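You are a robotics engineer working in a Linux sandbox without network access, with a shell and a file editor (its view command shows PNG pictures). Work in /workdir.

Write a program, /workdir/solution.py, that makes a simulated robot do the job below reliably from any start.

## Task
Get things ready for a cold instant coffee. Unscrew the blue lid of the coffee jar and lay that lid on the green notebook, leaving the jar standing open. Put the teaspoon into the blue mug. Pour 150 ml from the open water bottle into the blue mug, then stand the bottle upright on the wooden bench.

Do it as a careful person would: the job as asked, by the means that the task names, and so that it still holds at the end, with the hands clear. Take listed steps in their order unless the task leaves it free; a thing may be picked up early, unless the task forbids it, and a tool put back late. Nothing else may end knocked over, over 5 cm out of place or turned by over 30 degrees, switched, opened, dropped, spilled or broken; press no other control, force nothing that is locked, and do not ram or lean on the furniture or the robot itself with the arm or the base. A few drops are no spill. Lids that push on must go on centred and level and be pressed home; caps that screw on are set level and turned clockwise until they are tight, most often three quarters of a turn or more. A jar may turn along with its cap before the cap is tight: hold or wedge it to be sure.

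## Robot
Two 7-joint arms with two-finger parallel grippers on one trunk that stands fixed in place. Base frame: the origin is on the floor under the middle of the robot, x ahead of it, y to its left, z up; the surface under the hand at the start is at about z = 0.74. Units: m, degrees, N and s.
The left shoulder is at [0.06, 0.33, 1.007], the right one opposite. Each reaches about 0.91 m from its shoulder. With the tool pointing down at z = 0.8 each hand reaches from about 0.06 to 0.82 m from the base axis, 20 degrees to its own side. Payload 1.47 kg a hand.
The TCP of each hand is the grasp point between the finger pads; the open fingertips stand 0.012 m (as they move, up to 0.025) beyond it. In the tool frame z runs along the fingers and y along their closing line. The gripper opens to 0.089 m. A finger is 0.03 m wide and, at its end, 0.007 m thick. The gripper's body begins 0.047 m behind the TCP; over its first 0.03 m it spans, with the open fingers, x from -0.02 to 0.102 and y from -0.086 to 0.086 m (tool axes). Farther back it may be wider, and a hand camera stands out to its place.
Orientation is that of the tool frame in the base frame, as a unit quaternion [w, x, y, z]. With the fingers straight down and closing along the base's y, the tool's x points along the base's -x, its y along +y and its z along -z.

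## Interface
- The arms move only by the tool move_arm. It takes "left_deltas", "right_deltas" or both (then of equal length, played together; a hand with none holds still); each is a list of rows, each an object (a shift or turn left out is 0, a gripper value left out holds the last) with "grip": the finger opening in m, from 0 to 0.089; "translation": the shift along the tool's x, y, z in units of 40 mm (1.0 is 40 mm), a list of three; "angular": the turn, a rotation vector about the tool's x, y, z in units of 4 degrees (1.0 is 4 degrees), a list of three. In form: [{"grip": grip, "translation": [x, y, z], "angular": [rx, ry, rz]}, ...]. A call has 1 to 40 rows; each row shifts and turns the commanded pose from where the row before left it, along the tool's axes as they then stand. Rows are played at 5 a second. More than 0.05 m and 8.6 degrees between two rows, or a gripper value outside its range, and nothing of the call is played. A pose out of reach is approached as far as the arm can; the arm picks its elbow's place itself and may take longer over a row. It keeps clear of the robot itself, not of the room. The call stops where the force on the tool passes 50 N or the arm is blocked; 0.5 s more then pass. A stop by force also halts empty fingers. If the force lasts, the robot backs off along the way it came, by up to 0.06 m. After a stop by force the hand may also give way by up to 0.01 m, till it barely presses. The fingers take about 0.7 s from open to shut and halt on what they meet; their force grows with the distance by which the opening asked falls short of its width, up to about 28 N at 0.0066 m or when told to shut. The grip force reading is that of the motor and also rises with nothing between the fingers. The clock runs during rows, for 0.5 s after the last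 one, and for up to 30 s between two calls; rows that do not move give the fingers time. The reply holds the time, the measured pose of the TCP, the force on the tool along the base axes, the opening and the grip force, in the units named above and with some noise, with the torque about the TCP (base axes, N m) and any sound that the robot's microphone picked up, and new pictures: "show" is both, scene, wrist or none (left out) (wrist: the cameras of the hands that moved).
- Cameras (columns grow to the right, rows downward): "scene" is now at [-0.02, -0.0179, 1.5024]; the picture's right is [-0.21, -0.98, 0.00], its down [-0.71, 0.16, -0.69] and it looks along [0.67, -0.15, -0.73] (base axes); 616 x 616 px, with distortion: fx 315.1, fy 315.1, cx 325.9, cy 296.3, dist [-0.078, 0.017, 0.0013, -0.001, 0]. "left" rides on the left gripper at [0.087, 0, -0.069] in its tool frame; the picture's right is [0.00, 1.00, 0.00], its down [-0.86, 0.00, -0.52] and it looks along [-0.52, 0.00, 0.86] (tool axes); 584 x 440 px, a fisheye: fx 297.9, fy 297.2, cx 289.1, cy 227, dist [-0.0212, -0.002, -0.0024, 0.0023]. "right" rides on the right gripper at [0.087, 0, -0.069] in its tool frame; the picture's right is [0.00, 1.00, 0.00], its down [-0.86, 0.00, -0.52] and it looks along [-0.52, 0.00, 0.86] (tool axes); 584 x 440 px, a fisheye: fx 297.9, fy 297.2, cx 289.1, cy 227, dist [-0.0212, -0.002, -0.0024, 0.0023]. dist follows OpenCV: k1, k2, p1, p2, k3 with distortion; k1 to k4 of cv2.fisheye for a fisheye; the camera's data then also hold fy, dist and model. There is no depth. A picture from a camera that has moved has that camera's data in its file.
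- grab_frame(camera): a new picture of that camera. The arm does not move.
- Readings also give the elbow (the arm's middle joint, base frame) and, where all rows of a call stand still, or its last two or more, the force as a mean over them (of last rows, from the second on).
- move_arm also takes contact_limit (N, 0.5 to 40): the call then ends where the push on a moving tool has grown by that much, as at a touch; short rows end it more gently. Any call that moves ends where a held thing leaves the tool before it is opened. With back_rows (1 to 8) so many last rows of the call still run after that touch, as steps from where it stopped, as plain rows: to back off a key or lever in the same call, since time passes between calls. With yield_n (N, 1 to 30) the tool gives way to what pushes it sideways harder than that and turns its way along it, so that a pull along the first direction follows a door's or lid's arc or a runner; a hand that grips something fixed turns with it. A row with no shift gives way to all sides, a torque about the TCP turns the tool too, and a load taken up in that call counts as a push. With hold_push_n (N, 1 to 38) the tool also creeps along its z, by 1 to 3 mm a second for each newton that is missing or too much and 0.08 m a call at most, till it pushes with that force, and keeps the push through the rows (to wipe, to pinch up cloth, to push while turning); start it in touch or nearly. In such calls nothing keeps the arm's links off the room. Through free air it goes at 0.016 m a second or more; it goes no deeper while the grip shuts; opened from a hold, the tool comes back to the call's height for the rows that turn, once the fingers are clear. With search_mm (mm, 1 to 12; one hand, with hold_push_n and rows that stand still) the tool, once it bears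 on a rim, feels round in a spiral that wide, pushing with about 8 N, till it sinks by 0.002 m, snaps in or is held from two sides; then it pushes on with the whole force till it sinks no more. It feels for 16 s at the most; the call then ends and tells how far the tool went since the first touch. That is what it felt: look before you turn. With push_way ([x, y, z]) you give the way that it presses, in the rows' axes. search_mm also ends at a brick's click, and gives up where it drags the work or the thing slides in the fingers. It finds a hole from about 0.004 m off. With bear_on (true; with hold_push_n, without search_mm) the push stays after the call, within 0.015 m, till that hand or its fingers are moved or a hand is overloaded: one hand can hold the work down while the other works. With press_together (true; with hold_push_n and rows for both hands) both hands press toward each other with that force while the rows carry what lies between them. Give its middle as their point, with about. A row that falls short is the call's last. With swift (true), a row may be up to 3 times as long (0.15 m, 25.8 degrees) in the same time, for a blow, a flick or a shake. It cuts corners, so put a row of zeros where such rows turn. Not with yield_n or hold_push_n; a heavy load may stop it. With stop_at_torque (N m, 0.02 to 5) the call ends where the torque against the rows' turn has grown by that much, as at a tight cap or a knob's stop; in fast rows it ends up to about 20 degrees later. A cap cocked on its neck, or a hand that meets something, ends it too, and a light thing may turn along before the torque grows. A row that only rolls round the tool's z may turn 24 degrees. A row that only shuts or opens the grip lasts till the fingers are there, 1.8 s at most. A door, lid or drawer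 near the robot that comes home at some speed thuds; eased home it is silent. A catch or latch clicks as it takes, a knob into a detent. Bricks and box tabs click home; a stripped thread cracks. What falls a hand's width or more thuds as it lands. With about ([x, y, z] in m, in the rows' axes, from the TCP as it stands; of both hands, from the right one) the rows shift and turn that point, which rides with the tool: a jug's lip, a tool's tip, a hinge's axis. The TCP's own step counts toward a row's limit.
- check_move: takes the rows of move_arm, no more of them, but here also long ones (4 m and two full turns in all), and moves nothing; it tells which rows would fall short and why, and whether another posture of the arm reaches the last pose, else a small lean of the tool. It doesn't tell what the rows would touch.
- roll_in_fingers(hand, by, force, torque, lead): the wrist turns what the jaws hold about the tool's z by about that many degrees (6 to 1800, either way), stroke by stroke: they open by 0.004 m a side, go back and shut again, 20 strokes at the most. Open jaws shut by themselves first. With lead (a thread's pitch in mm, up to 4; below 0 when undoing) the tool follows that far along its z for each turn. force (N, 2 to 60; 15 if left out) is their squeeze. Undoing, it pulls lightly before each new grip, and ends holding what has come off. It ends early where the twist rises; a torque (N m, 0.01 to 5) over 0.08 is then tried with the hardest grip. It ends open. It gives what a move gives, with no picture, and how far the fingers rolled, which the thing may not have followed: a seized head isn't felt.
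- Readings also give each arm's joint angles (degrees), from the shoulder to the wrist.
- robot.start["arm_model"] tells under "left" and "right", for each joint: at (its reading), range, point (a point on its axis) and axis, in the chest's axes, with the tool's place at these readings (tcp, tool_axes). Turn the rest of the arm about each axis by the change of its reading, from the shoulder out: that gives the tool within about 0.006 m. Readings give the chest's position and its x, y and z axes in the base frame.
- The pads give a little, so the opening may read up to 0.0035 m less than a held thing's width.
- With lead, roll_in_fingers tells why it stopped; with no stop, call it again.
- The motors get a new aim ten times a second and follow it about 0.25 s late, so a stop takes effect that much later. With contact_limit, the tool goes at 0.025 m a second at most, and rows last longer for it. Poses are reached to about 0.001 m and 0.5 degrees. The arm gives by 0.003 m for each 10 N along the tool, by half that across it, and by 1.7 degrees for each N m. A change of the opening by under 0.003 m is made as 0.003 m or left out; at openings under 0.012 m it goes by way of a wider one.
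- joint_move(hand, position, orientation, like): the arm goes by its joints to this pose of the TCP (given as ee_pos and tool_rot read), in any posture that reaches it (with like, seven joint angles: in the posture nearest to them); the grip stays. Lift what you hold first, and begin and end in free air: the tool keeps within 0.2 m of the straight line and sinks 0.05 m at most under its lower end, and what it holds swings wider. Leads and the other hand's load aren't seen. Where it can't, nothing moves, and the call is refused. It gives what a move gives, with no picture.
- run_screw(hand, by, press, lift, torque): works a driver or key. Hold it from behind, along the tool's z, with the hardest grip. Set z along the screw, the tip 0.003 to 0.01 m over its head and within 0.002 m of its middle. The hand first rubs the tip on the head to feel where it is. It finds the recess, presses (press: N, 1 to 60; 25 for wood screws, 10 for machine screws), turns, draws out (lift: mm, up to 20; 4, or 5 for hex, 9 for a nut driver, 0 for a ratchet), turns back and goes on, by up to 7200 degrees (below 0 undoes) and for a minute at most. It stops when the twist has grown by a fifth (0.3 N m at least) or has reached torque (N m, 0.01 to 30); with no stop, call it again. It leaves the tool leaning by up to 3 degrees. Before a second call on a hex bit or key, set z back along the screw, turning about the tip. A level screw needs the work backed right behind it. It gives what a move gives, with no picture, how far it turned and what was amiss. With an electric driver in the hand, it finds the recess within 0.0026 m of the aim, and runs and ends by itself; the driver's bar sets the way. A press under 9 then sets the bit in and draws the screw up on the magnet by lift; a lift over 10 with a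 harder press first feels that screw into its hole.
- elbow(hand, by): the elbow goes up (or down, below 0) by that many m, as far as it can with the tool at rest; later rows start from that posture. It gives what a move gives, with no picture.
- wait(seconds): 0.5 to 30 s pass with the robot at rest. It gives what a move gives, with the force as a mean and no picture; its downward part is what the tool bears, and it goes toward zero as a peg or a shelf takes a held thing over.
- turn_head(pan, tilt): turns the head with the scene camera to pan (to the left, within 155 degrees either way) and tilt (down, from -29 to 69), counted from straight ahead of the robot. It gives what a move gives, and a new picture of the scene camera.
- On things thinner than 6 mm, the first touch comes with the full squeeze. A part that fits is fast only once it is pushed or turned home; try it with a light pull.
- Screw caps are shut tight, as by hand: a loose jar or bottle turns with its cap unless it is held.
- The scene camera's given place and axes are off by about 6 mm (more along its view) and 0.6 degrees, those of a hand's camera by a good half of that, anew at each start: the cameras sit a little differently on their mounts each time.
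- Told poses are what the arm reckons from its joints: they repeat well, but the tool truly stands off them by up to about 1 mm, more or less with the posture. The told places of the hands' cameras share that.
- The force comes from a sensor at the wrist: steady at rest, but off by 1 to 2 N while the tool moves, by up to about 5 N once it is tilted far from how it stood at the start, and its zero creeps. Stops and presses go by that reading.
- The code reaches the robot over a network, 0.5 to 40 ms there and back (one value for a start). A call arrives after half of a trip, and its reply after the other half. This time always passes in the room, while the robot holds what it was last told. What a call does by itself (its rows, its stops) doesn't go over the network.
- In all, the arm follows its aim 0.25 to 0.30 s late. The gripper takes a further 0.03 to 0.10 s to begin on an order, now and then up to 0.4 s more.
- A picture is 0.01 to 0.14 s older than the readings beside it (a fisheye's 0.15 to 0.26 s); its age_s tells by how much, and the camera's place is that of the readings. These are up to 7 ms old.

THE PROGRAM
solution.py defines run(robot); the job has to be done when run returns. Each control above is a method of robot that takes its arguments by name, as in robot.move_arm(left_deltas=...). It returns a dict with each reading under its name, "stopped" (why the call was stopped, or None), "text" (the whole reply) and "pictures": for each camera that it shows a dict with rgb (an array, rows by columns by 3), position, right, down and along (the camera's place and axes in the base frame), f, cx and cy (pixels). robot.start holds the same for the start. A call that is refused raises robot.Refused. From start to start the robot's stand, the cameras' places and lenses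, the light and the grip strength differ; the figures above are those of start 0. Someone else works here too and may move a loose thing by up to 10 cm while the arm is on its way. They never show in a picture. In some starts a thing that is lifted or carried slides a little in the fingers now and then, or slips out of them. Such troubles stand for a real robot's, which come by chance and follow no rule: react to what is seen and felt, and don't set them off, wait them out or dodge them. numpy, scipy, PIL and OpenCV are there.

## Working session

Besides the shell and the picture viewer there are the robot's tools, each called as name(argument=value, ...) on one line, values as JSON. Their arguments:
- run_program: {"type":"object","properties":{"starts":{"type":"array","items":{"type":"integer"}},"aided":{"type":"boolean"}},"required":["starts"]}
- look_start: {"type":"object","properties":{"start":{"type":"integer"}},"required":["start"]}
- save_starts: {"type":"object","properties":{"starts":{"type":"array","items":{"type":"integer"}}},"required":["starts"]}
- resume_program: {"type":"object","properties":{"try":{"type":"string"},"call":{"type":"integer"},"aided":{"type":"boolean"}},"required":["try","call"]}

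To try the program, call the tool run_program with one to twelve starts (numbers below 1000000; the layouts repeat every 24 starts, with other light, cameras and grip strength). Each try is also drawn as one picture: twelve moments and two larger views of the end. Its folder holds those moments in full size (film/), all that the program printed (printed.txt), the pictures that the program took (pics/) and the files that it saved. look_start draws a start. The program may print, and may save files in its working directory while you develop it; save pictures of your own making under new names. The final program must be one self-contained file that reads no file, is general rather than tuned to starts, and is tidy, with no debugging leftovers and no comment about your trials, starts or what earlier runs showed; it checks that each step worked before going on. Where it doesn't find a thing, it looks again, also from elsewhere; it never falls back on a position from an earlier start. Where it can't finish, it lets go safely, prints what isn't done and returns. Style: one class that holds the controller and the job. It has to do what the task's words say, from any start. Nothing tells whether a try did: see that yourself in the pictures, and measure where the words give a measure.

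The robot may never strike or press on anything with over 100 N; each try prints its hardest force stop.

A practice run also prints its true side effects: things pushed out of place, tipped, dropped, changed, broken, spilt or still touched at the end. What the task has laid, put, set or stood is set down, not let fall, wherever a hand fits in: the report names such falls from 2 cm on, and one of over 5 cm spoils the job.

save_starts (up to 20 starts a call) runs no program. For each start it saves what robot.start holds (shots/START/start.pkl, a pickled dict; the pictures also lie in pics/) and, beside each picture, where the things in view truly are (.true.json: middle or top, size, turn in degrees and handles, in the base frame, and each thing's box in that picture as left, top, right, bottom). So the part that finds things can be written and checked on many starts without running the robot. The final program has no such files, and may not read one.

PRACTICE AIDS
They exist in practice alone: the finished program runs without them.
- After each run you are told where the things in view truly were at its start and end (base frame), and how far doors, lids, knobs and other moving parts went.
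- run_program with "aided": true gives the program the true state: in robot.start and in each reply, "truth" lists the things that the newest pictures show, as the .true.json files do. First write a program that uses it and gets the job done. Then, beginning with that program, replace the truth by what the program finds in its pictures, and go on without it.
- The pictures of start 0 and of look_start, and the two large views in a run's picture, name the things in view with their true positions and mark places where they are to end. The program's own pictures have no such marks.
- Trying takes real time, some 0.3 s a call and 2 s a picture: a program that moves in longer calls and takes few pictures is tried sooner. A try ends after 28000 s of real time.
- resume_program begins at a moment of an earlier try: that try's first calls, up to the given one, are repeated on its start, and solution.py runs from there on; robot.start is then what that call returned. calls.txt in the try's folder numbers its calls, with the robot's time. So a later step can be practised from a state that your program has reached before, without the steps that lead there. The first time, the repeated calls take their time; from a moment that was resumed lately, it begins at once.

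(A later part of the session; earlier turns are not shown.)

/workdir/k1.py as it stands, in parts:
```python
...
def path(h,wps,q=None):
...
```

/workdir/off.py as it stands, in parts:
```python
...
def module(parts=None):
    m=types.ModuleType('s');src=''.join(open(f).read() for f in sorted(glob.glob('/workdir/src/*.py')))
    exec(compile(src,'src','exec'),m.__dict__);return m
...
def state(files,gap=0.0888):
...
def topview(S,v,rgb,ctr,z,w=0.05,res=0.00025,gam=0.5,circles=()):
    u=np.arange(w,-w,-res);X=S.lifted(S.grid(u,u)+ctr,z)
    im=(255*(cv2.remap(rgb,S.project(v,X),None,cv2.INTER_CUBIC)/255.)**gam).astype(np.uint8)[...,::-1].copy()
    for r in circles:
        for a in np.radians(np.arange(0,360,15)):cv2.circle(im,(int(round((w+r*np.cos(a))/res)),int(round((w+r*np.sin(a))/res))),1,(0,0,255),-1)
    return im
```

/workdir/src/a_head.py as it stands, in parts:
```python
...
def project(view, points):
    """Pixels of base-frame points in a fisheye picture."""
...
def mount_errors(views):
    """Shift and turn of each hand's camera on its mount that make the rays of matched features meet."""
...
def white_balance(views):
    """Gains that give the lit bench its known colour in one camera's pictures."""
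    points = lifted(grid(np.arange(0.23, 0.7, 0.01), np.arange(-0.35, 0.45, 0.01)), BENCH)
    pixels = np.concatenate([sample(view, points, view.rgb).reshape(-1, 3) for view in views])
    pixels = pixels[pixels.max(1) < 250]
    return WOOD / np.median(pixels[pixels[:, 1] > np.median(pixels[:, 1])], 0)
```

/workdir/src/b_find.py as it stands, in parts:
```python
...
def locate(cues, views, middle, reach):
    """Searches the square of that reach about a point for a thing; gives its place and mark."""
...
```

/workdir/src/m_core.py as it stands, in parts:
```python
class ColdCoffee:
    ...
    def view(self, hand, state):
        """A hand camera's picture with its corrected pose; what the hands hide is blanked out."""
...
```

run_program(starts=[0,1,5])

```text
start 0: the program crashed; ended at 584 s after 260 calls; force stops 0; side effects: none; picture: runs/018_start0/film.png
truly, at the start (base frame, m): coffee jar middle [0.34, -0.03, 0.821], turned -90.0 degrees; teaspoon middle [0.33, 0.15, 0.747], turned -90.0 degrees; mug middle [0.35, -0.218, 0.787], turned -90.0 degrees; water bottle middle [0.54, -0.05, 0.846], turned -90.0 degrees; work bench top [0.735, 0.17, 0.74], turned -90.0 degrees; lid middle [0.34, -0.03, 0.893], turned -90.0 degrees; half-built keyboard middle [0.525, 0.24, 0.75], turned -87.0 degrees; letter keycap middle [0.521, 0.311, 0.768], turned -90.0 degrees; letter keycap middle [0.52, 0.33, 0.768], turned -90.0 degrees; letter keycap middle [0.54, 0.317, 0.768], turned -90.0 degrees; letter keycap middle [0.519, 0.349, 0.768], turned -90.0 degrees; letter keycap middle [0.539, 0.336, 0.768], turned -90.0 degrees; letter keycap middle [0.538, 0.355, 0.768], turned -90.0 degrees; red key switch middle [0.642, 0.185,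 0.749], turned -96.0 degrees; red key switch middle [0.648, 0.153, 0.749], turned -85.0 degrees; notebook middle [0.58, -0.23, 0.747], turned -90.0 degrees
truly, at the end (base frame, m): coffee jar middle [0.34, -0.03, 0.821], turned -90.0 degrees; teaspoon middle [0.366, -0.196, 0.808], turned -155.0 degrees; mug middle [0.35, -0.218, 0.787], turned -90.0 degrees; water bottle middle [0.543, -0.052, 0.846], turned -98.0 degrees; work bench top [0.735, 0.17, 0.74], turned -90.0 degrees; lid middle [0.34, -0.03, 0.893], turned -90.0 degrees; switch stem middle [0.506, 0.244, 0.761], slid to -0.0 (shut 0.0, open 0.003); switch stem middle [0.507, 0.225, 0.761], slid to -0.0 (shut 0.0, open 0.003); letter keycap middle [0.521, 0.311, 0.768], turned -90.0 degrees; letter keycap middle [0.52, 0.33, 0.768], turned -90.0 degrees; switch stem middle [0.525, 0.235, 0.761], slid to -0.0 (shut 0.0, open 0.003); letter keycap middle [0.519, 0.349, 0.768], turned -90.0 degrees; switch stem middle [0.526, 0.216, 0.761], slid to -0.0 (shut 0.0, open 0.003); letter keycap middle [0.54, 0.317, 0.768], turned -90.0 degrees; alt key socket middle [0.49, 0.19, 0.747], slid to -0.0 (shut 0.0, open 0.0); letter keycap middle [0.539, 0.336, 0.768], turned -90.0 degrees
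truly, parts that move: alt key socket slides from 0 (shut) to 0 (open) mm: -0 at the start, -0 to -0 on the way, -0 at the end; fn key socket slides from 0 (shut) to 0 (open) mm: -0 at the start, -0 to -0 on the way, -0 at the end; ctrl key socket slides from 0 (shut) to 0 (open) mm: -0 at the start, -0 to -0 on the way, -0 at the end; comma key socket slides from 0 (shut) to 0 (open) mm: -0 at the start, -0 to -0 on the way, -0 at the end; dot key socket slides from 0 (shut) to 0 (open) mm: -0 at the start, -0 to -0 on the way, -0 at the end; slash key socket slides from 0 (shut) to 0 (open) mm: -0 at the start, -0 to -0 on the way, -0 at the end; left key socket slides from 0 (shut) to 0 (open) mm: -0 at the start, -0 to -0 on the way, -0 at the end; shift key socket slides from 0 (shut) to 0 (open) mm: -0 at the start, -0 to -0 on the way, -0 at the end
8.]
stays spoon 0.83 0.93 [  -7.   -2. 4834.]
stays spoon 0.83 0.83 [    4.    -2. -4084.]
stays spoon 0.56 0.84 [  -7.   -1. 4215.]
Trying again: the spoon has slipped out of the fingers.
recognise spoon [   0.3369    0.1901 -105.7898] 0.59
stays spoon 0.85 0.89 [    6.     2. -4966.]
stays spoon 0.81 0.85 [    6.     2. -4941.]
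stays spoon 0.1 0.23 [  -109.    -44. 129238.]
Trying again: the spoon is not where it was.
recognise spoon [   0.2537    0.2211 -115.337 ] 0.46
recognise spoon [   0.2522    0.2197 -113.3366] 0.5
recognise spoon [   0.254     0.2197 -109.7912] 0.54
stays spoon 0.78 0.77 [   -5.    -1. -2357.]
stays spoon 0.68 0.73 [   -6.    -3. -2085.]
stays spoon 0.68 0.74 [   -6.    -4. -2236.]
stays spoon 0.71 0.85 [  -9.   -2. -474.]
Trying again: the spoon is not where it was.
recognise spoon [   0.2488    0.2166 -113.826 ] 0.61
stays spoon 0.65 0.66 [  -2.   -2. -453.]
stays spoon 0.77 0.77 [   0.    2. 1491.]
stays spoon 0.78 0.76 [    4.    -3. -2400.]
stays spoon 0.6 0.73 [  -7.    3. 6349.]
stays mug 0.9 0.9 [0. 2.]
stays mug 0.92 0.92 [-0.  2.]
stays mug 0.84 0.84 [-1.  1.]
stays mug 0.68 0.71 [0. 4.]
spoon down True [ 0.3331 -0.2067  0.7512]
stays mug 0.7 0.7 [-2.  1.]
spoon done 185
stays bottle 0.72 0.72 [-1.  1.]
stays bottle 0.69 0.69 [-1.  0.]
stays bottle 0.6 0.6 [-1. -0.]
stays bottle 0.53 0.53 [-4.  2.]
stays bottle 0.76 0.76 [-2.  1.]
weight 455.65749235474016
bottle held 205
stays mug 0.84 0.84 [0. 0.]
pour azimuth 20 [-2.7, 17.4, -23.8, 147.9, 46.2, 102.3, -173.3]
stays mug 0.93 0.93 [1. 1.]
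brought 213
False
False
w 227.31906218144752
79 w 232.41590214067278 224
82 w 183.48623853211012 230
84 w 137.61467889908258 236
85.5 w 100.91743119266056 242
stays bottle 0.69 0.69 [ 2. -2.]
Traceback (most recent call last):
  File "solution.py", line 925, in run
    finally: r.save(mount=c.mount,gains=c.gains,extra=getattr(c,'extra',None))
             ~~~~~~^^^^^^^^^^^^^^^^^^^^^^^^^^^^^^^^^^^^^^^^^^^^^^^^^^^^^^^^^^^
  File "solution.py", line 920, in save
    def save(s,**extra): s.mem();_pk.dump((s.log,extra),open('log.pkl','wb'))
                                 ~~~~~~~~^^^^^^^^^^^^^^^^^^^^^^^^^^^^^^^^^^^^
_pickle.PicklingError: Can't pickle <function lid_cues at 0x7ff94b036c00>: import of module '<run_path>' failed

start 1: the program crashed; ended at 363 s after 197 calls; force stops 0; side effects: teaspoon is still touched; picture: runs/018_start1/film.png
truly, at the start (base frame, m): coffee jar middle [0.34, 0.07, 0.821], turned -90.0 degrees; teaspoon middle [0.33, 0.25, 0.747], turned -90.0 degrees; mug middle [0.35, -0.118, 0.787], turned -90.0 degrees; water bottle middle [0.54, 0.05, 0.846], turned -90.0 degrees; work bench top [0.735, 0.27, 0.74], turned -90.0 degrees; lid middle [0.34, 0.07, 0.893], turned -90.0 degrees; notebook middle [0.58, -0.13, 0.747], turned -90.0 degrees
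truly, at the end (base frame, m): coffee jar middle [0.34, 0.07, 0.821], turned -90.0 degrees; teaspoon middle [0.358, -0.103, 0.952], turned 177.0 degrees; mug middle [0.35, -0.118, 0.787], turned -90.0 degrees; water bottle middle [0.54, 0.05, 0.846], turned -90.0 degrees; work bench top [0.735, 0.27, 0.74], turned -90.0 degrees; lid middle [0.34, 0.07, 0.893], turned -90.0 degrees; notebook middle [0.58, -0.13, 0.747], turned -90.0 degrees; lid middle [0.66, 0.09, 0.746], turned -90.0 degrees
truly, parts that move: right key socket slides from 0 (shut) to 0 (open) mm: -0 at the start, -0 to -0 on the way, -0 at the end; down key socket slides from 0 (shut) to 0 (open) mm: -0 at the start, -0 to -0 on the way, -0 at the end; left key socket slides from 0 (shut) to 0 (open) mm: -0 at the start, -0 to -0 on the way, -0 at the end; ctrl key socket slides from 0 (shut) to 0 (open) mm: -0 at the start, -0 to -0 on the way, -0 at the end; end key socket slides from 0 (shut) to 0 (open) mm: -0 at the start, -0 to -0 on the way, -0 at the end; up key socket slides from 0 (shut) to 0 (open) mm: -0 at the start, -0 to -0 on the way, -0 at the end; shift key socket slides from 0 (shut) to 0 (open) mm: -0 at the start, -0 to -0 on the way, -0 at the end; fn key socket slides from 0 (shut) to 0 (open) mm: -0 at the start, -0 to -0 on the way, -0 at the end
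n: the spoon is not where it was.
recognise spoon [   0.4298    0.2797 -121.8484] 0.53
stays spoon 0.71 0.71 [ -0.   1. 203.]
stays spoon 0.71 0.71 [ -1.  -1. 656.]
stays spoon 0.74 0.72 [  -4.    3. 4082.]
stays spoon 0.69 0.7 [  -6.    7. 5988.]
stays mug 0.61 0.61 [2. 1.]
stays mug 0.72 0.72 [2. 2.]
stays mug 0.68 0.68 [2. 1.]
stays mug 0.78 0.78 [1. 1.]
spoon down True [ 0.3338 -0.1014  0.7476]
stays mug 0.35 0.35 [-1.  2.]
Trying again: the mug is not where it was.
recognise mug [ 0.3484 -0.1024] 0.72
stays mug 0.62 0.65 [0. 2.]
stays mug 0.71 0.71 [0. 2.]
stays mug 0.71 0.72 [6. 2.]
stays mug 0.81 0.81 [4. 2.]
spoon down True [ 0.3306 -0.1028  0.7465]
stays mug 0.31 0.33 [ 14. -29.]
Trying again: the mug is not where it was.
recognise mug [ 0.3484 -0.1022] 0.68
stays mug 0.64 0.64 [-0.  1.]
stays mug 0.69 0.67 [4. 3.]
stays mug 0.7 0.7 [5. 2.]
stays mug 0.79 0.79 [4. 1.]
spoon down True [ 0.3307 -0.1014  0.7463]
stays mug 0.32 0.35 [9. 7.]
Trying again: the mug is not where it was.
recognise mug [ 0.3531 -0.1031] 0.67
stays mug 0.62 0.62 [0. 2.]
stays mug 0.7 0.7 [0. 2.]
stays mug 0.69 0.69 [0. 3.]
stays mug 0.85 0.85 [-0.  2.]
spoon down True [ 0.3352 -0.1029  0.7414]
stays mug 0.27 0.3 [ 11. -45.]
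Traceback (most recent call last):
  File "solution.py", line 924, in run
    try: c.go()
         ~~~~^^
  File "solution.py", line 890, in go
    s.attempt(s.put_spoon);print('spoon done',s.robot.n)
    ~~~~~~~~~^^^^^^^^^^^^^
  File "solution.py", line 865, in attempt
    return step()
  File "solution.py", line 796, in put_spoon
    raise RuntimeError("the mug is not where it was", "mug")
RuntimeError: ('the mug is not where it was', 'mug')

During handling of the above exception, another exception occurred:

Traceback (most recent call last):
  File "solution.py", line 925, in run
    finally: r.save(mount=c.mount,gains=c.gains,extra=getattr(c,'extra',None))
             ~~~~~~^^^^^^^^^^^^^^^^^^^^^^^^^^^^^^^^^^^^^^^^^^^^^^^^^^^^^^^^^^^
  File "solution.py", line 920, in save
    def save(s,**extra): s.mem();_pk.dump((s.log,extra),open('log.pkl','wb'))
                                 ~~~~~~~~^^^^^^^^^^^^^^^^^^^^^^^^^^^^^^^^^^^^
_pickle.PicklingError: Can't pickle <function lid_cues at 0x7f6d8b3dac00>: import of module '<run_path>' failed

start 5: the program crashed; ended at 352 s after 129 calls; force stops 0; side effects: none; picture: runs/018_start5/film.png
truly, at the start (base frame, m): coffee jar middle [0.34, 0.02, 0.821], turned -90.0 degrees; teaspoon middle [0.33, 0.2, 0.747], turned -90.0 degrees; mug middle [0.35, -0.168, 0.787], turned -90.0 degrees; water bottle middle [0.54, 0.0, 0.846], turned -90.0 degrees; work bench top [0.735, 0.22, 0.74], turned -90.0 degrees; lid middle [0.34, 0.02, 0.893], turned -90.0 degrees; half-built keyboard middle [0.525, 0.29, 0.75], turned -87.0 degrees; letter keycap middle [0.521, 0.361, 0.768], turned -90.0 degrees; letter keycap middle [0.52, 0.38, 0.768], turned -90.0 degrees; letter keycap middle [0.54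, 0.367, 0.768], turned -90.0 degrees; letter keycap middle [0.519, 0.399, 0.768], turned -90.0 degrees; letter keycap middle [0.539, 0.386, 0.768], turned -90.0 degrees
truly, at the end (base frame, m): coffee jar middle [0.34, 0.02, 0.821], turned -90.0 degrees; teaspoon middle [0.368, -0.144, 0.809], turned -162.0 degrees; mug middle [0.35, -0.168, 0.787], turned -90.0 degrees; water bottle middle [0.541, -0.001, 0.846], turned -90.0 degrees; work bench top [0.735, 0.22, 0.74], turned -90.0 degrees; lid middle [0.34, 0.02, 0.893], turned -90.0 degrees; switch stem middle [0.486, 0.309, 0.761], slid to -0.0 (shut 0.0, open 0.003); switch stem middle [0.507, 0.275, 0.761], slid to -0.0 (shut 0.0, open 0.003); switch stem middle [0.506, 0.294, 0.761], slid to -0.0 (shut 0.0, open 0.003); switch stem middle [0.505, 0.313, 0.761], slid to -0.0 (shut 0.0, open 0.003); alt key socket middle [0.49, 0.24, 0.747], slid to -0.0 (shut 0.0, open 0.0); switch stem middle [0.526, 0.266, 0.761], slid to -0.0 (shut 0.0, open 0.003); switch stem middle [0.525, 0.285, 0.761], slid to -0.0 (shut 0.0, open 0.003); fn key socket middle [0.491, 0.222, 0.747], slid to -0.0 (shut 0.0, open 0.0); switch stem middle [0.524, 0.304, 0.761], slid to -0.0 (shut 0.0, open 0.003); ctrl key socket middle [0.492, 0.203, 0.747], slid to -0.0 (shut 0.0, open 0.0)
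truly, parts that move: ctrl key socket slides from 0 (shut) to 0 (open) mm: -0 at the start, -0 to -0 on the way, -0 at the end; fn key socket slides from 0 (shut) to 0 (open) mm: -0 at the start, -0 to -0 on the way, -0 at the end; left key socket slides from 0 (shut) to 0 (open) mm: -0 at the start, -0 to -0 on the way, -0 at the end; alt key socket slides from 0 (shut) to 0 (open) mm: -0 at the start, -0 to -0 on the way, -0 at the end; down key socket slides from 0 (shut) to 0 (open) mm: -0 at the start, -0 to -0 on the way, -0 at the end; slash key socket slides from 0 (shut) to 0 (open) mm: -0 at the start, -0 to -0 on the way, -0 at the end; shift key socket slides from 0 (shut) to 0 (open) mm: -0 at the start, -0 to -0 on the way, -0 at the end; right key socket slides from 0 (shut) to 0 (open) mm: -0 at the start, -0 to -0 on the way, -0 at the end
recognise jar [0.3408 0.0191] 0.84
recognise mug [ 0.3518 -0.1492] 0.8
recognise bottle [ 0.5408 -0.    ] 0.83
recognise notebook [ 0.5792 -0.1934] 0.75
recognise spoon [  0.3304   0.2175 -88.716 ] 0.68
survey done 12
stays spoon 0.72 0.7 [    0.     2. -1084.]
stays spoon 0.78 0.88 [    5.     1. -4619.]
stays spoon 0.8 0.83 [    5.     0. -4529.]
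stays spoon 0.61 0.68 [    7.     4. -5237.]
stays mug 0.92 0.92 [-1. -1.]
stays mug 0.92 0.92 [-1. -1.]
stays mug 0.87 0.87 [-0. -2.]
stays mug 0.73 0.73 [ 0. -1.]
spoon down True [ 0.3347 -0.1559  0.7477]
stays mug 0.68 0.68 [-3. -2.]
spoon done 54
stays bottle 0.66 0.66 [1. 2.]
stays bottle 0.63 0.63 [0. 2.]
stays bottle 0.62 0.62 [1. 2.]
stays bottle 0.56 0.56 [ 1. -0.]
stays bottle 0.6 0.6 [1. 1.]
weight 527.013251783894
bottle held 74
stays mug 0.8 0.8 [-2. -1.]
pour azimuth 20 [-5.6, 13.9, -11.3, 152.0, 54.0, 96.5, -169.8]
stays mug 0.93 0.93 [-2.  1.]
brought 82
False
False
w 254.84199796126404
79 w 213.04791029561673 93
82 w 152.90519877675843 99
84 w 112.13047910295619 105
85.5 w 119.26605504587157 111
stays bottle 0.68 0.68 [2. 2.]
Traceback (most recent call last):
  File "solution.py", line 925, in run
    finally: r.save(mount=c.mount,gains=c.gains,extra=getattr(c,'extra',None))
             ~~~~~~^^^^^^^^^^^^^^^^^^^^^^^^^^^^^^^^^^^^^^^^^^^^^^^^^^^^^^^^^^^
  File "solution.py", line 920, in save
    def save(s,**extra): s.mem();_pk.dump((s.log,extra),open('log.pkl','wb'))
                                 ~~~~~~~~^^^^^^^^^^^^^^^^^^^^^^^^^^^^^^^^^^^^
_pickle.PicklingError: Can't pickle <function lid_cues at 0x7f949418ac00>: import of module '<run_path>' failed
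```

```bash
cd /workdir; head -30 runs/018_start0/printed.txt; echo; head -30 runs/018_start1/printed.txt; ls runs/018_start1 runs/018_start1/pics | head -30; head -20 runs/018_start1/calls.txt
```

```text
recognise jar [ 0.3396 -0.0314] 0.7
recognise mug [ 0.3493 -0.2009] 0.85
recognise bottle [ 0.5416 -0.0501] 0.84
recognise notebook [ 0.5774 -0.2458] 0.79
recognise spoon [  0.3313   0.1707 -90.1364] 0.71
survey done 12
stays spoon 0.76 0.87 [  -7.   -1. 5028.]
stays spoon 0.83 0.93 [  -7.   -2. 4834.]
stays spoon 0.83 0.83 [    4.    -2. -4084.]
stays spoon 0.56 0.84 [  -7.   -1. 4215.]
Trying again: the spoon has slipped out of the fingers.
recognise spoon [   0.3369    0.1901 -105.7898] 0.59
stays spoon 0.85 0.89 [    6.     2. -4966.]
stays spoon 0.81 0.85 [    6.     2. -4941.]
stays spoon 0.1 0.23 [  -109.    -44. 129238.]
Trying again: the spoon is not where it was.
recognise spoon [   0.2537    0.2211 -115.337 ] 0.46
recognise spoon [   0.2522    0.2197 -113.3366] 0.5
recognise spoon [   0.254     0.2197 -109.7912] 0.54
stays spoon 0.78 0.77 [   -5.    -1. -2357.]
stays spoon 0.68 0.73 [   -6.    -3. -2085.]
stays spoon 0.68 0.74 [   -6.    -4. -2236.]
stays spoon 0.71 0.85 [  -9.   -2. -474.]
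Trying again: the spoon is not where it was.
recognise spoon [   0.2488    0.2166 -113.826 ] 0.61
stays spoon 0.65 0.66 [  -2.   -2. -453.]
stays spoon 0.77 0.77 [   0.    2. 1491.]
stays spoon 0.78 0.76 [    4.    -3. -2400.]
stays spoon 0.6 0.73 [  -7.    3. 6349.]
stays mug 0.9 0.9 [0. 2.]

recognise jar [0.3398 0.07  ] 0.87
recognise mug [ 0.3515 -0.1016] 0.7
recognise bottle [0.5409 0.0505] 0.88
recognise notebook [ 0.5809 -0.1391] 0.78
recognise spoon [  0.33     0.2685 -89.2684] 0.59
survey done 12
stays spoon 0.84 0.86 [    5.     0. -4240.]
stays spoon 0.84 0.83 [    5.     0. -3989.]
stays spoon 0.9 0.92 [    5.     0. -3863.]
stays spoon 0.72 0.76 [    8.     4. -4569.]
Trying again: the spoon has slipped out of the fingers.
recognise spoon [   0.335     0.2877 -103.0066] 0.55
stays spoon 0.77 0.78 [    2.     1. -2729.]
stays spoon 0.78 0.82 [    5.     0. -5449.]
stays spoon 0.06 0.35 [     0.    -62. -67430.]
Trying again: the spoon is not where it was.
recognise spoon [   0.4298    0.2797 -121.8484] 0.53
stays spoon 0.71 0.71 [ -0.   1. 203.]
stays spoon 0.71 0.71 [ -1.  -1. 656.]
stays spoon 0.74 0.72 [  -4.    3. 4082.]
stays spoon 0.69 0.7 [  -6.    7. 5988.]
stays mug 0.61 0.61 [2. 1.]
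stays mug 0.72 0.72 [2. 2.]
stays mug 0.68 0.68 [2. 1.]
stays mug 0.78 0.78 [1. 1.]
spoon down True [ 0.3338 -0.1014  0.7476]
stays mug 0.35 0.35 [-1.  2.]
Trying again: the mug is not where it was.
recognise mug [ 0.3484 -0.1024] 0.72
stays mug 0.62 0.65 [0. 2.]
runs/018_start1:
calls.txt
film
film.png
log.pkl
pics
printed.txt
solution.py

runs/018_start1/pics:
000_left.json
000_left.png
000_right.json
000_right.png
000_scene.json
000_scene.png
002_left.json
002_left.png
002_right.json
002_right.png
005_left.json
005_left.png
005_right.json
005_right.png
007_left.json
007_left.png
007_right.json
007_right.png
022_left.json
022_left.png
1 1.9 s move_arm
2 2.9 s move_arm
3 7.0 s move_arm
4 8.0 s move_arm
5 10.1 s move_arm
6 11.1 s move_arm
7 24.5 s check_move
8 28.7 s move_arm
9 30.0 s elbow
10 30.1 s check_move
11 34.3 s move_arm
12 35.1 s elbow
13 36.5 s move_arm
14 36.5 s check_move
15 38.5 s move_arm
16 43.8 s move_arm
17 44.8 s move_arm
18 47.3 s move_arm
19 48.2 s move_arm
20 50.8 s move_arm
```

View /workdir/runs/018_start5/film.png

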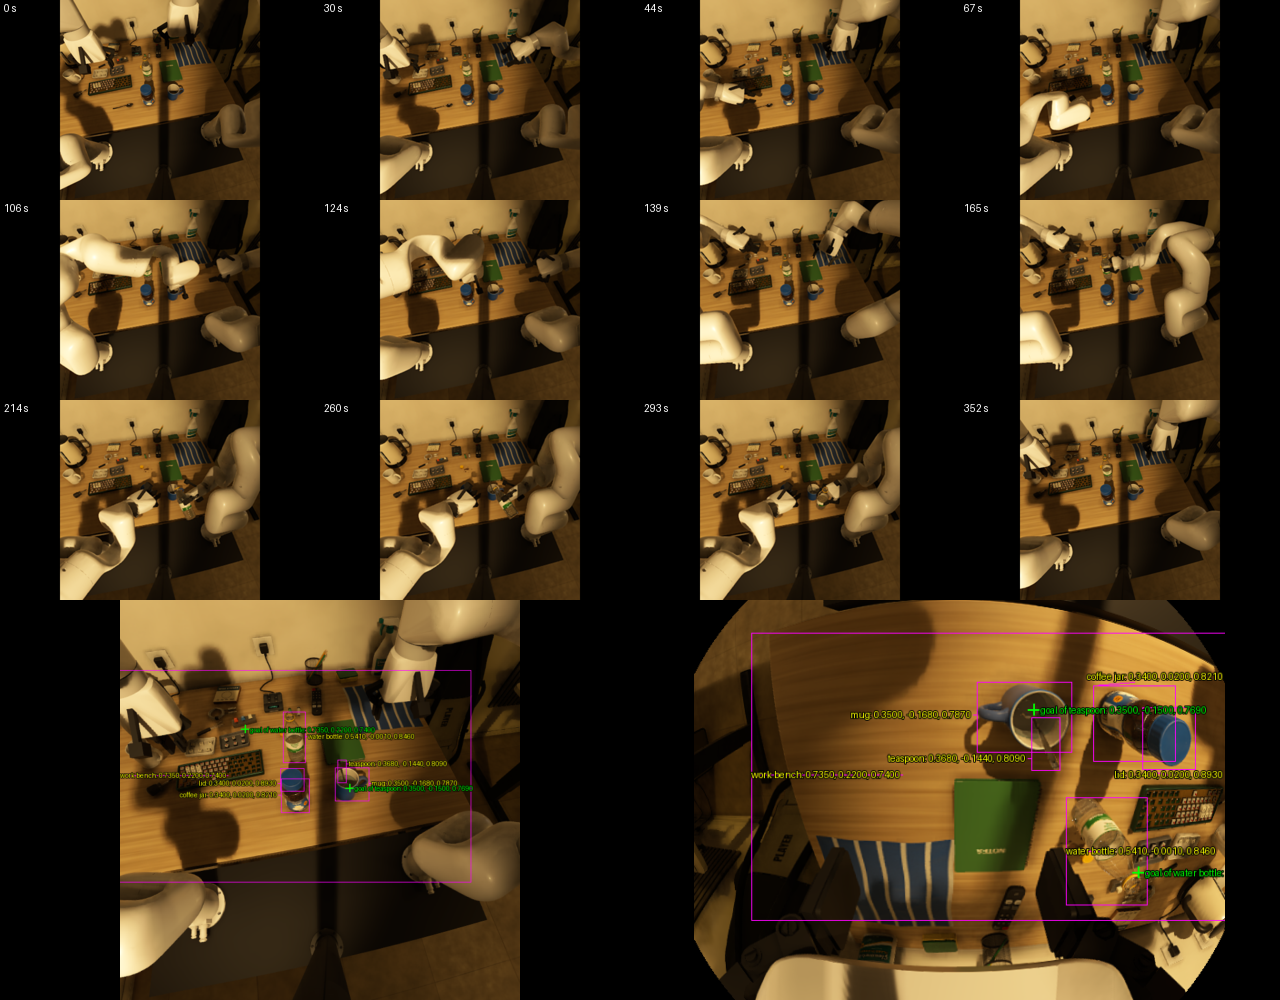

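```bash
cd /workdir; cat mont.py; sed -n 13,60p runs/018_start1/calls.txt | tr '\n' ';'; ls runs/018_start1/pics | grep png | tr '\n' ' '; ls runs/018_start1/film; cat runs/018_start1/pics/022_left.json
```

```text
import sys,cv2,numpy as np
def mont(files,cols,out,scale=1.0):
    ims=[cv2.imread(f) for f in files]
    ims=[cv2.resize(i,None,fx=scale,fy=scale,interpolation=cv2.INTER_AREA if scale<1 else cv2.INTER_CUBIC) for i in ims]
    h=max(i.shape[0] for i in ims);w=max(i.shape[1] for i in ims)
    rows=(len(ims)+cols-1)//cols
    M=np.zeros((h*rows,w*cols,3),np.uint8)
    for k,i in enumerate(ims):
        M[k//cols*h:k//cols*h+i.shape[0],k%cols*w:k%cols*w+i.shape[1]]=i
        cv2.putText(M,files[k][-30:],(k%cols*w+3,k//cols*h+14),0,0.45,(0,255,255),1)
    cv2.imwrite(out,M)
if __name__=='__main__':
    mont(sys.argv[4:],int(sys.argv[2]),sys.argv[1],float(sys.argv[3]))
13 36.5 s move_arm;14 36.5 s check_move;15 38.5 s move_arm;16 43.8 s move_arm;17 44.8 s move_arm;18 47.3 s move_arm;19 48.2 s move_arm;20 50.8 s move_arm;21 51.8 s move_arm;22 54.4 s move_arm;23 55.3 s move_arm;24 58.0 s move_arm;25 58.7 s move_arm;26 59.9 s move_arm;27 60.7 s move_arm;28 60.7 s check_move;29 61.5 s move_arm;30 63.7 s move_arm;31 64.8 s move_arm;32 69.4 s move_arm;33 69.5 s check_move;34 76.4 s move_arm;35 77.2 s move_arm;36 77.2 s check_move;37 80.8 s move_arm;38 81.8 s move_arm;39 81.9 s check_move;40 84.3 s move_arm;41 84.3 s check_move;42 87.1 s move_arm;43 88.0 s move_arm;44 89.9 s check_move;45 94.7 s move_arm;46 95.6 s elbow;47 95.6 s check_move;48 100.8 s move_arm;49 101.8 s elbow;50 102.6 s move_arm;51 102.7 s check_move;52 104.5 s move_arm;53 109.8 s move_arm;54 110.8 s move_arm;55 113.3 s move_arm;56 114.3 s move_arm;57 116.9 s move_arm;58 117.9 s move_arm;59 122.1 s move_arm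;60 122.2 s check_move;000_left.png 000_right.png 000_scene.png 002_left.png 002_right.png 005_left.png 005_right.png 007_left.png 007_right.png 022_left.png 024_left.png 027_left.png 029_left.png 048_left.png 048_right.png 055_left.png 055_right.png 069_left.png 071_left.png 074_left.png 082_left.png 082_right.png 088_left.png 088_right.png 101_left.png 104_left.png 106_left.png 109_left.png 127_left.png 127_right.png 129_left.png 129_right.png 131_left.png 131_right.png 133_left.png 133_right.png 137_left.png 137_right.png 141_right.png 144_right.png 157_left.png 157_right.png 160_left.png 160_right.png 162_left.png 162_right.png 164_left.png 164_right.png 167_left.png 167_right.png 172_right.png 175_right.png 188_left.png 188_right.png 190_left.png 190_right.png 192_left.png 192_right.png 194_left.png 194_right.png 198_left.png 198_right.png 202_right.png 206_right.png 218_left.png 218_right.png 221_left.png 221_right.png 223_left.png 223_right.png 225_left.png 225_right.png 228_left.png 228_right.png 00_0s.png
01_30s.png
02_51s.png
03_69s.png
04_87s.png
05_110s.png
06_148s.png
07_174s.png
08_230s.png
09_272s.png
10_324s.png
11_363s.png
{"position": [0.3299, 0.2626, 0.9961], "right": [-1.0, -0.0088, 0.0036], "down": [-0.0094, 0.9717, -0.2363], "along": [-0.0015, -0.2362, -0.9717], "f": 297.9, "cx": 289.1, "cy": 227.0, "fy": 297.2, "dist": [-0.0212, -0.002, -0.0024, 0.0023], "model": "fisheye", "age_s": 0.226}
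```

```bash
cd /workdir; cat >> off.py <<'E'
def rebuild(run,S,gaps=(0.02,0.064)):
    import re
    ns=sorted({os.path.basename(f)[:3] for f in glob.glob(f'{run}/pics/*.png')})
    sts=[]
    for n in ns:
        st=state([f for f in glob.glob(f'{run}/pics/{n}_*.png') if 'scene' not in f]);st['n']=int(n);sts.append(st)
    c=S.ColdCoffee(types.SimpleNamespace(start=sts[0]))
    views=[c.view(h,s) for s in sts[:4] for h in S.HANDS]
    c.gains={h:S.white_balance([v for v in views if v.hand==h]) for h in S.HANDS};c.mount=S.mount_errors(views)
    for st in sts[-19:]:st['left_finger_gap'],st['right_finger_gap']=gaps
    return c,sts
E
ls runs/018_start5/pics | grep png | tail -24 | tr '\n' ' '; cd runs/018_start5/pics; python3 ../../../mont.py /workdir/v/a.png 4 0.75 $(ls *_left.png | tail -9 | head -8) $(ls *_right.png | tail -9 | head -8)
```

```text
085_right.png 087_left.png 087_right.png 093_right.png 099_left.png 103_left.png 103_right.png 105_left.png 105_right.png 107_left.png 107_right.png 115_left.png 115_right.png 122_left.png 122_right.png 129_left.png 129_right.png 136_left.png 136_right.png 139_left.png 139_right.png 141_left.png 141_right.png 149_right.png 
```

View /workdir/v/a.png

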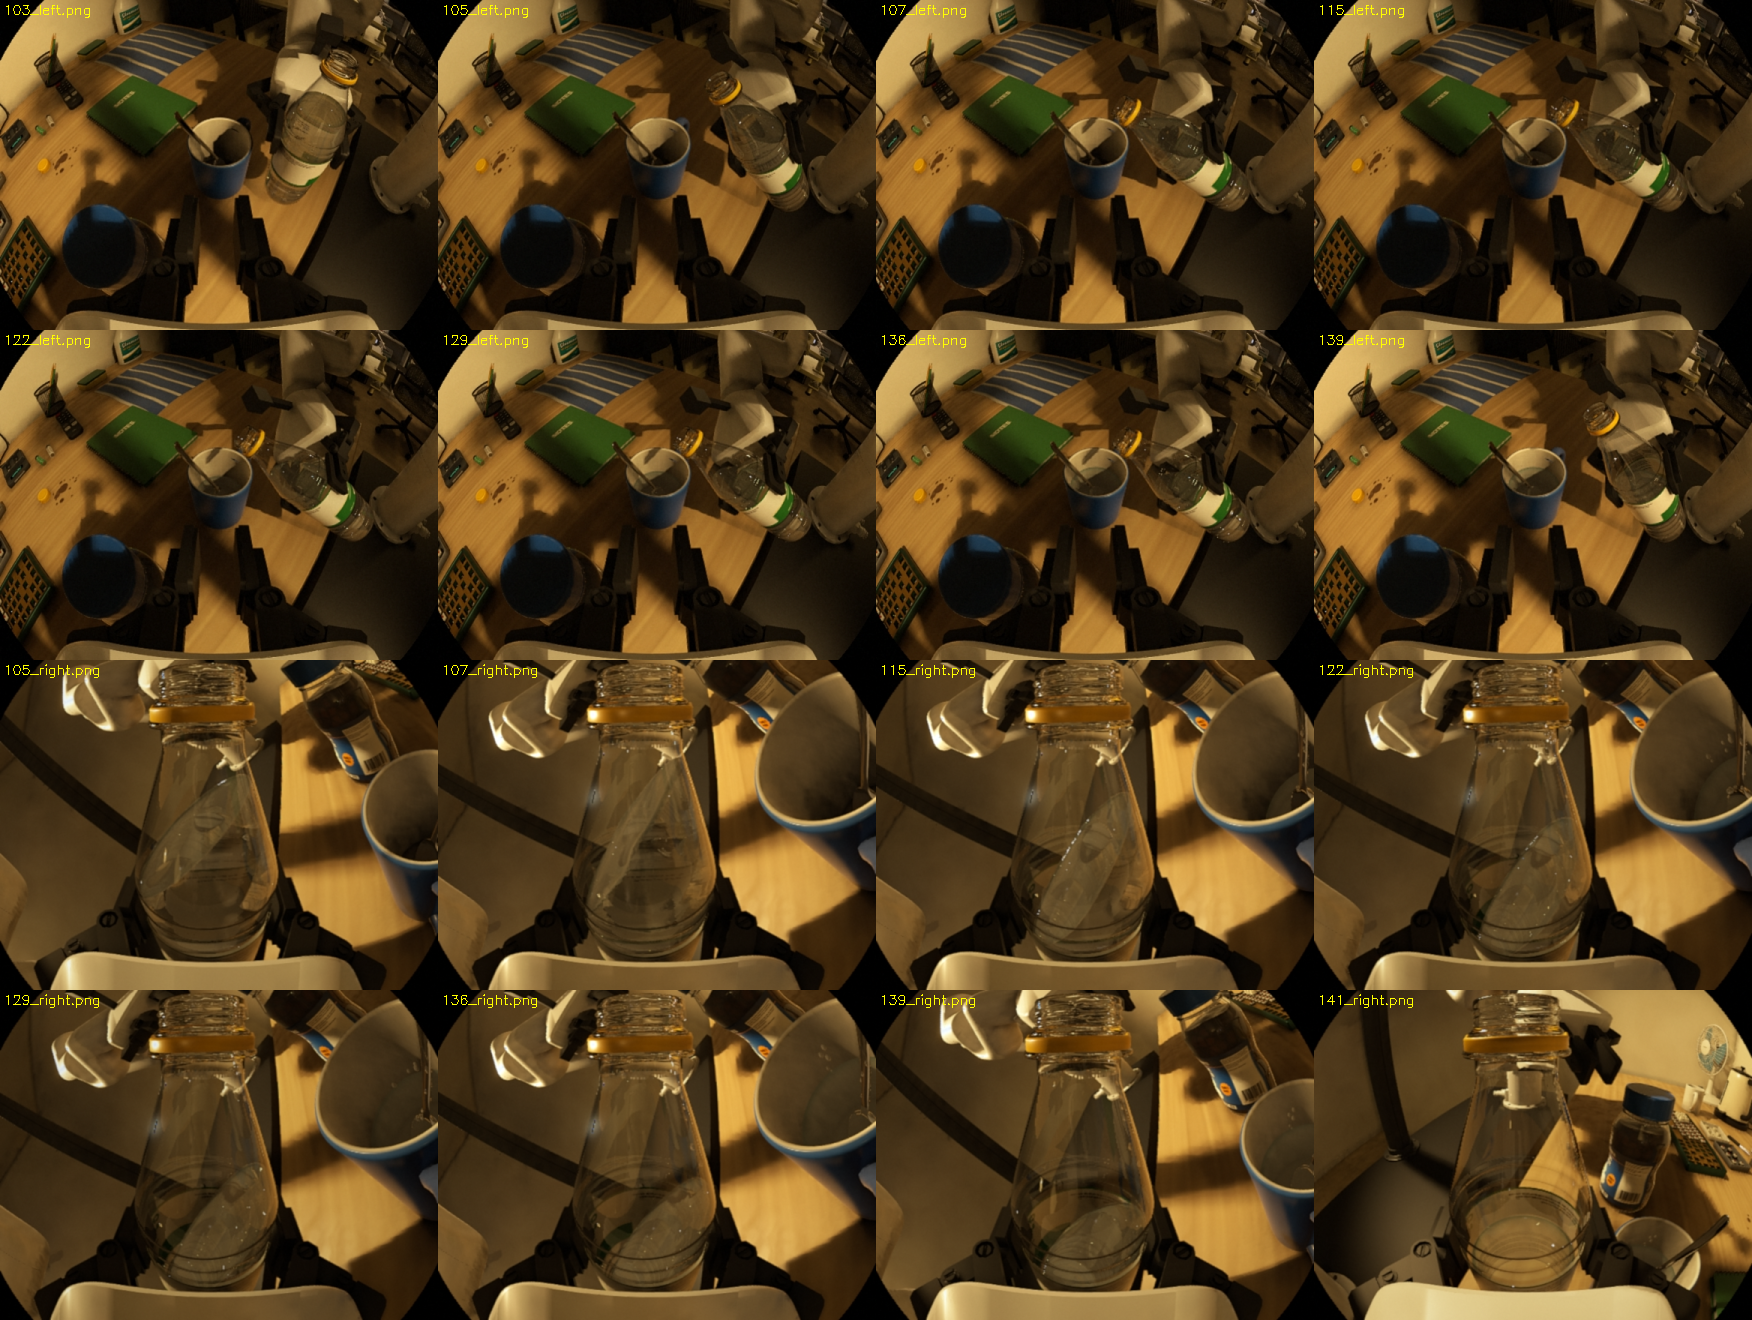

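```bash
cd /workdir; cat > w1.py <<'E'
from off import *
S=module()
def wall(v,mug,span=100):
    z=np.arange(0.835,0.748,-0.00025);r=np.interp(z,[0.749,0.835],[0.0335,0.035])
    a=np.arctan2(mug[1]-v.place[1],mug[0]-v.place[0])+np.radians(np.linspace(span,-span,260))
    X=np.stack(np.broadcast_arrays(mug[0]+r[:,None]*np.cos(a),mug[1]+r[:,None]*np.sin(a),z[:,None]),-1)
    t=(0.835-X[...,2])/(v.place[2]-X[...,2]);P=X+t[...,None]*(v.place-X)
    vis=np.linalg.norm(P[...,:2]-mug,axis=-1)<0.0352
    return X,vis,z
def panel(img,vis,z):
    im=np.clip(np.nan_to_num(img),0,255).astype(np.uint8)
    if im.ndim==2:im=cv2.cvtColor(im,cv2.COLOR_GRAY2BGR)
    im[~vis]//=4
    for zz in np.arange(0.75,0.835,0.01):
        y=int(round((0.835-zz)/0.00025));cv2.putText(im,'%.2f'%zz,(2,y+4),0,0.35,(0,255,255),1)
        for x in (65,130,195):cv2.circle(im,(x,y),1,(0,0,255),-1)
    return im
if __name__=='__main__':
    run=sys.argv[1];mug=np.array([0.35,float(sys.argv[2])])
    c,sts=rebuild(run,S)
    both=[s for s in sts if len(s['pictures'])==2][-8:]
    rows=[]
    for h in S.HANDS:
        vs=[c.view(h,s) for s in both[1:6]]
        X,vis,z=wall(vs[0],mug)
        rgb=[cv2.remap(s['pictures'][h]['rgb'],S.project(v,X),None,cv2.INTER_CUBIC).astype(float) for v,s in zip(vs,both[1:6])]
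        L=[np.log(cv2.GaussianBlur(r,(0,0),2)+3) for r in rgb]
        rows.append(np.hstack([panel(255*(r[...,::-1]/200)**0.6,vis,z) for r in rgb]))
        rows.append(np.hstack([panel(128+300*(l-L[0])[...,::-1],vis,z) for l in L]))
    cv2.imwrite('v/a.png',np.vstack(rows))
E
python3 w1.py runs/018_start5 -0.15
```

```text
(no output)
```

View /workdir/v/a.png

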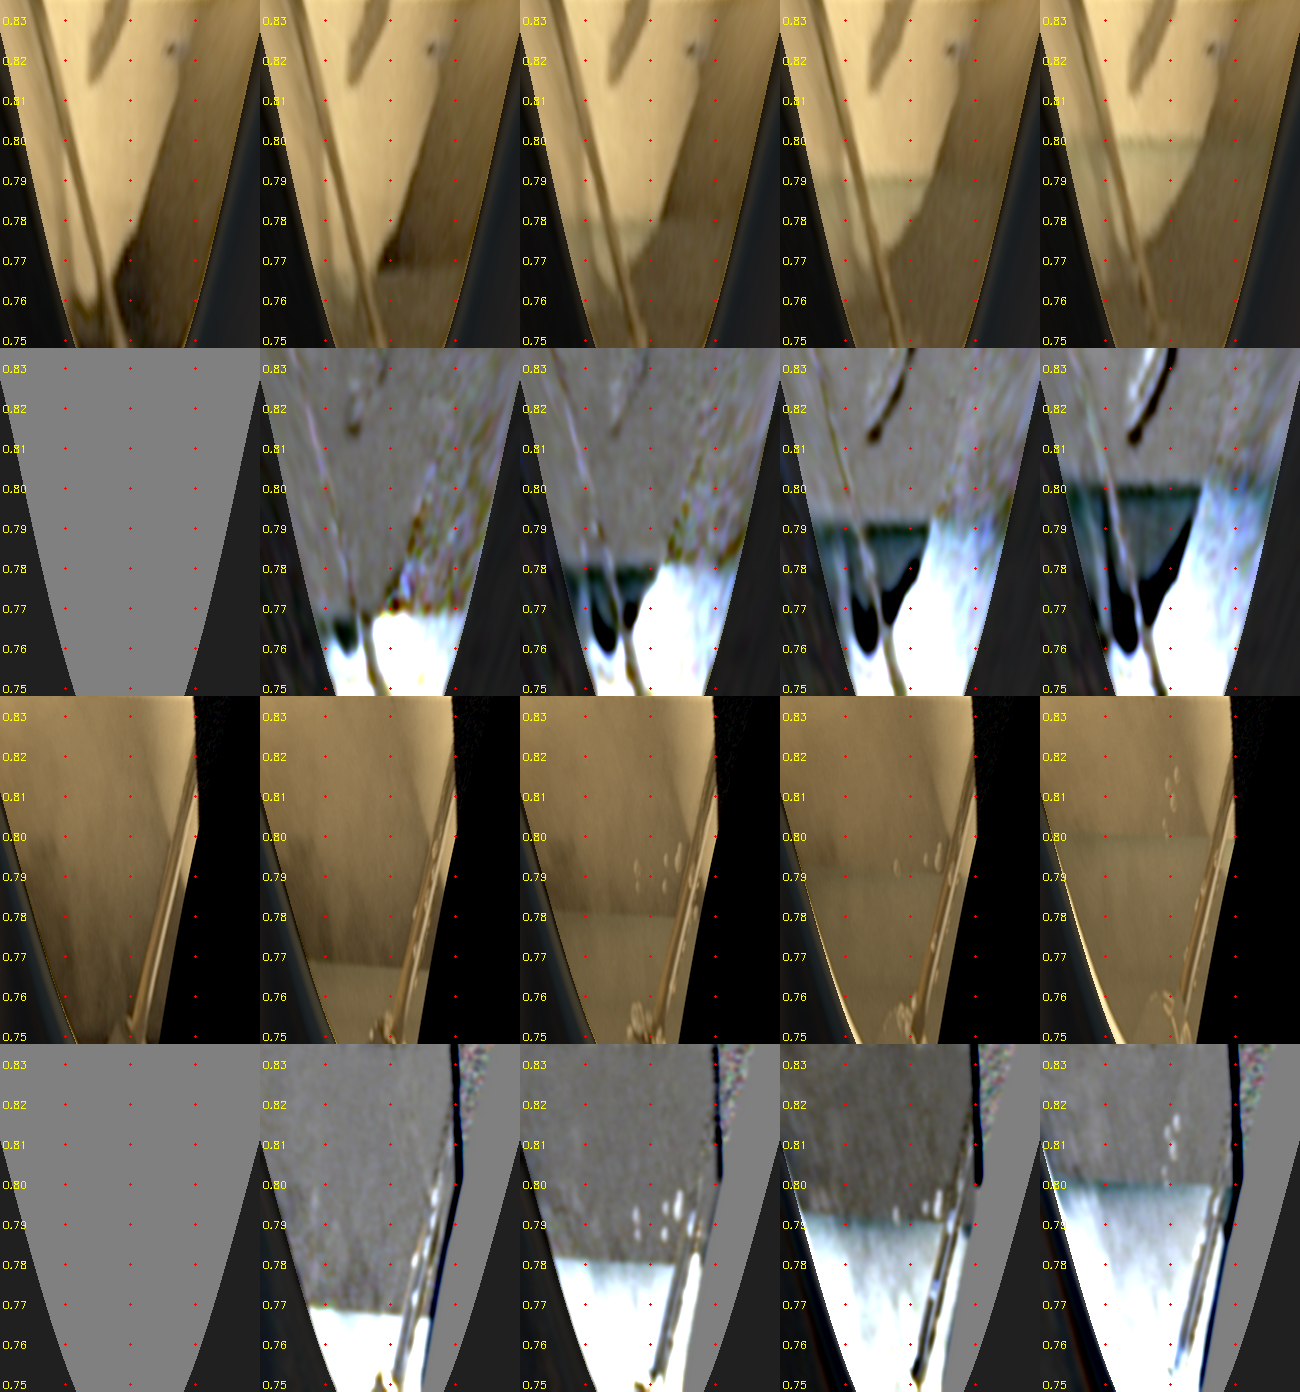

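```bash
cd /workdir; python3 w1.py runs/018_start0 -0.2
```

```text
(no output)
```

View /workdir/v/a.png

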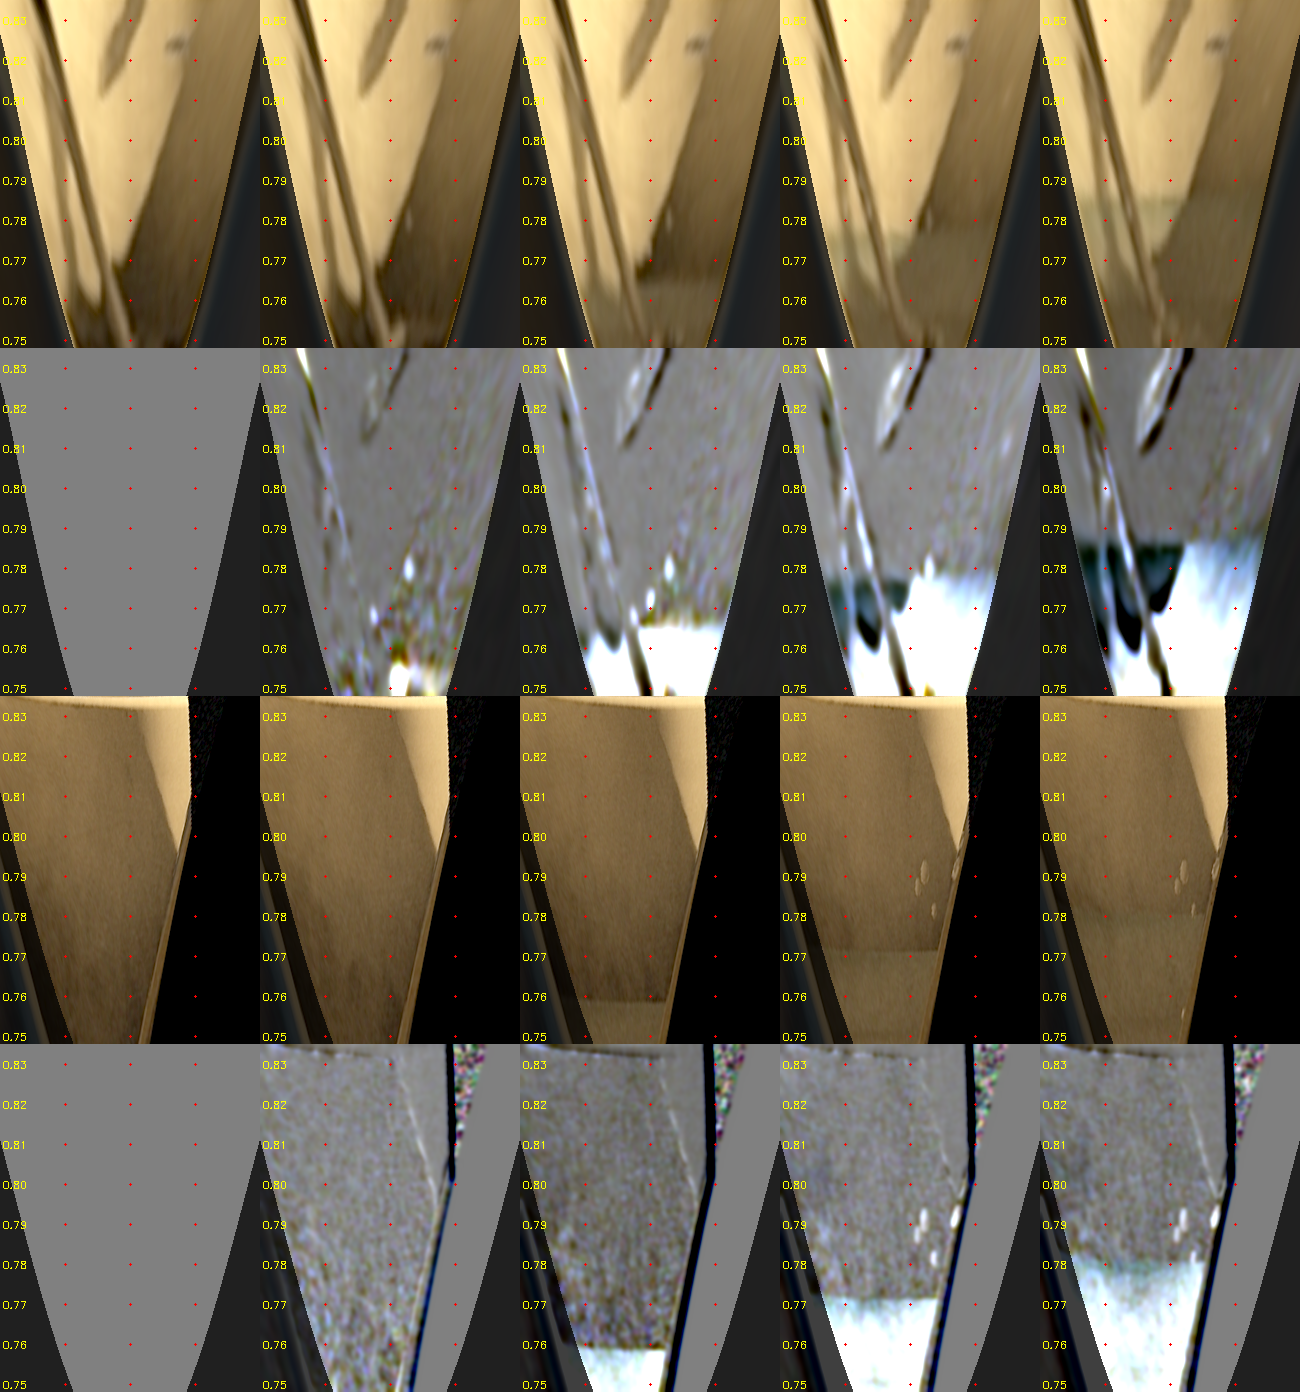

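```bash
cd /workdir; cat > w2.py <<'E'
from off import *
from w1 import wall
S=module()
ims=[]
for run,y in(('runs/018_start0',-0.2),('runs/018_start5',-0.15)):
    mug=np.array([0.35,y])
    c,sts=rebuild(run,S)
    both=[s for s in sts if len(s['pictures'])==2][-8:]
    pickle.dump((c.mount,c.gains,both),open(f'v/{os.path.basename(run)}.pkl','wb'))
    row=[]
    for k in(0,1,4):
        v=c.view('left',both[k]);p,m=S.locate(S.mug_cues,[v],mug,0.01);print(run,k,(p-mug)*1000,m)
        row.append(topview(S,v,both[k]['pictures']['left']['rgb'],p,0.835,w=0.05,res=0.0002,circles=(0.035,0.039)))
    ims.append(np.hstack(row))
cv2.imwrite('v/a.png',np.vstack(ims))
E
python3 w2.py
```

```text
runs/018_start0 0 [-0.6608 -0.4312] 0.8341774428290043
runs/018_start0 1 [-0.6082 -0.7781] 0.839902219190552
runs/018_start0 4 [-0.664  -0.5107] 0.8311228930094596
runs/018_start5 0 [-0.1373  0.1284] 0.82788210606135
runs/018_start5 1 [-0.832   1.2677] 0.8927343667409066
runs/018_start5 4 [-0.9291  1.3181] 0.8945971133606285
```

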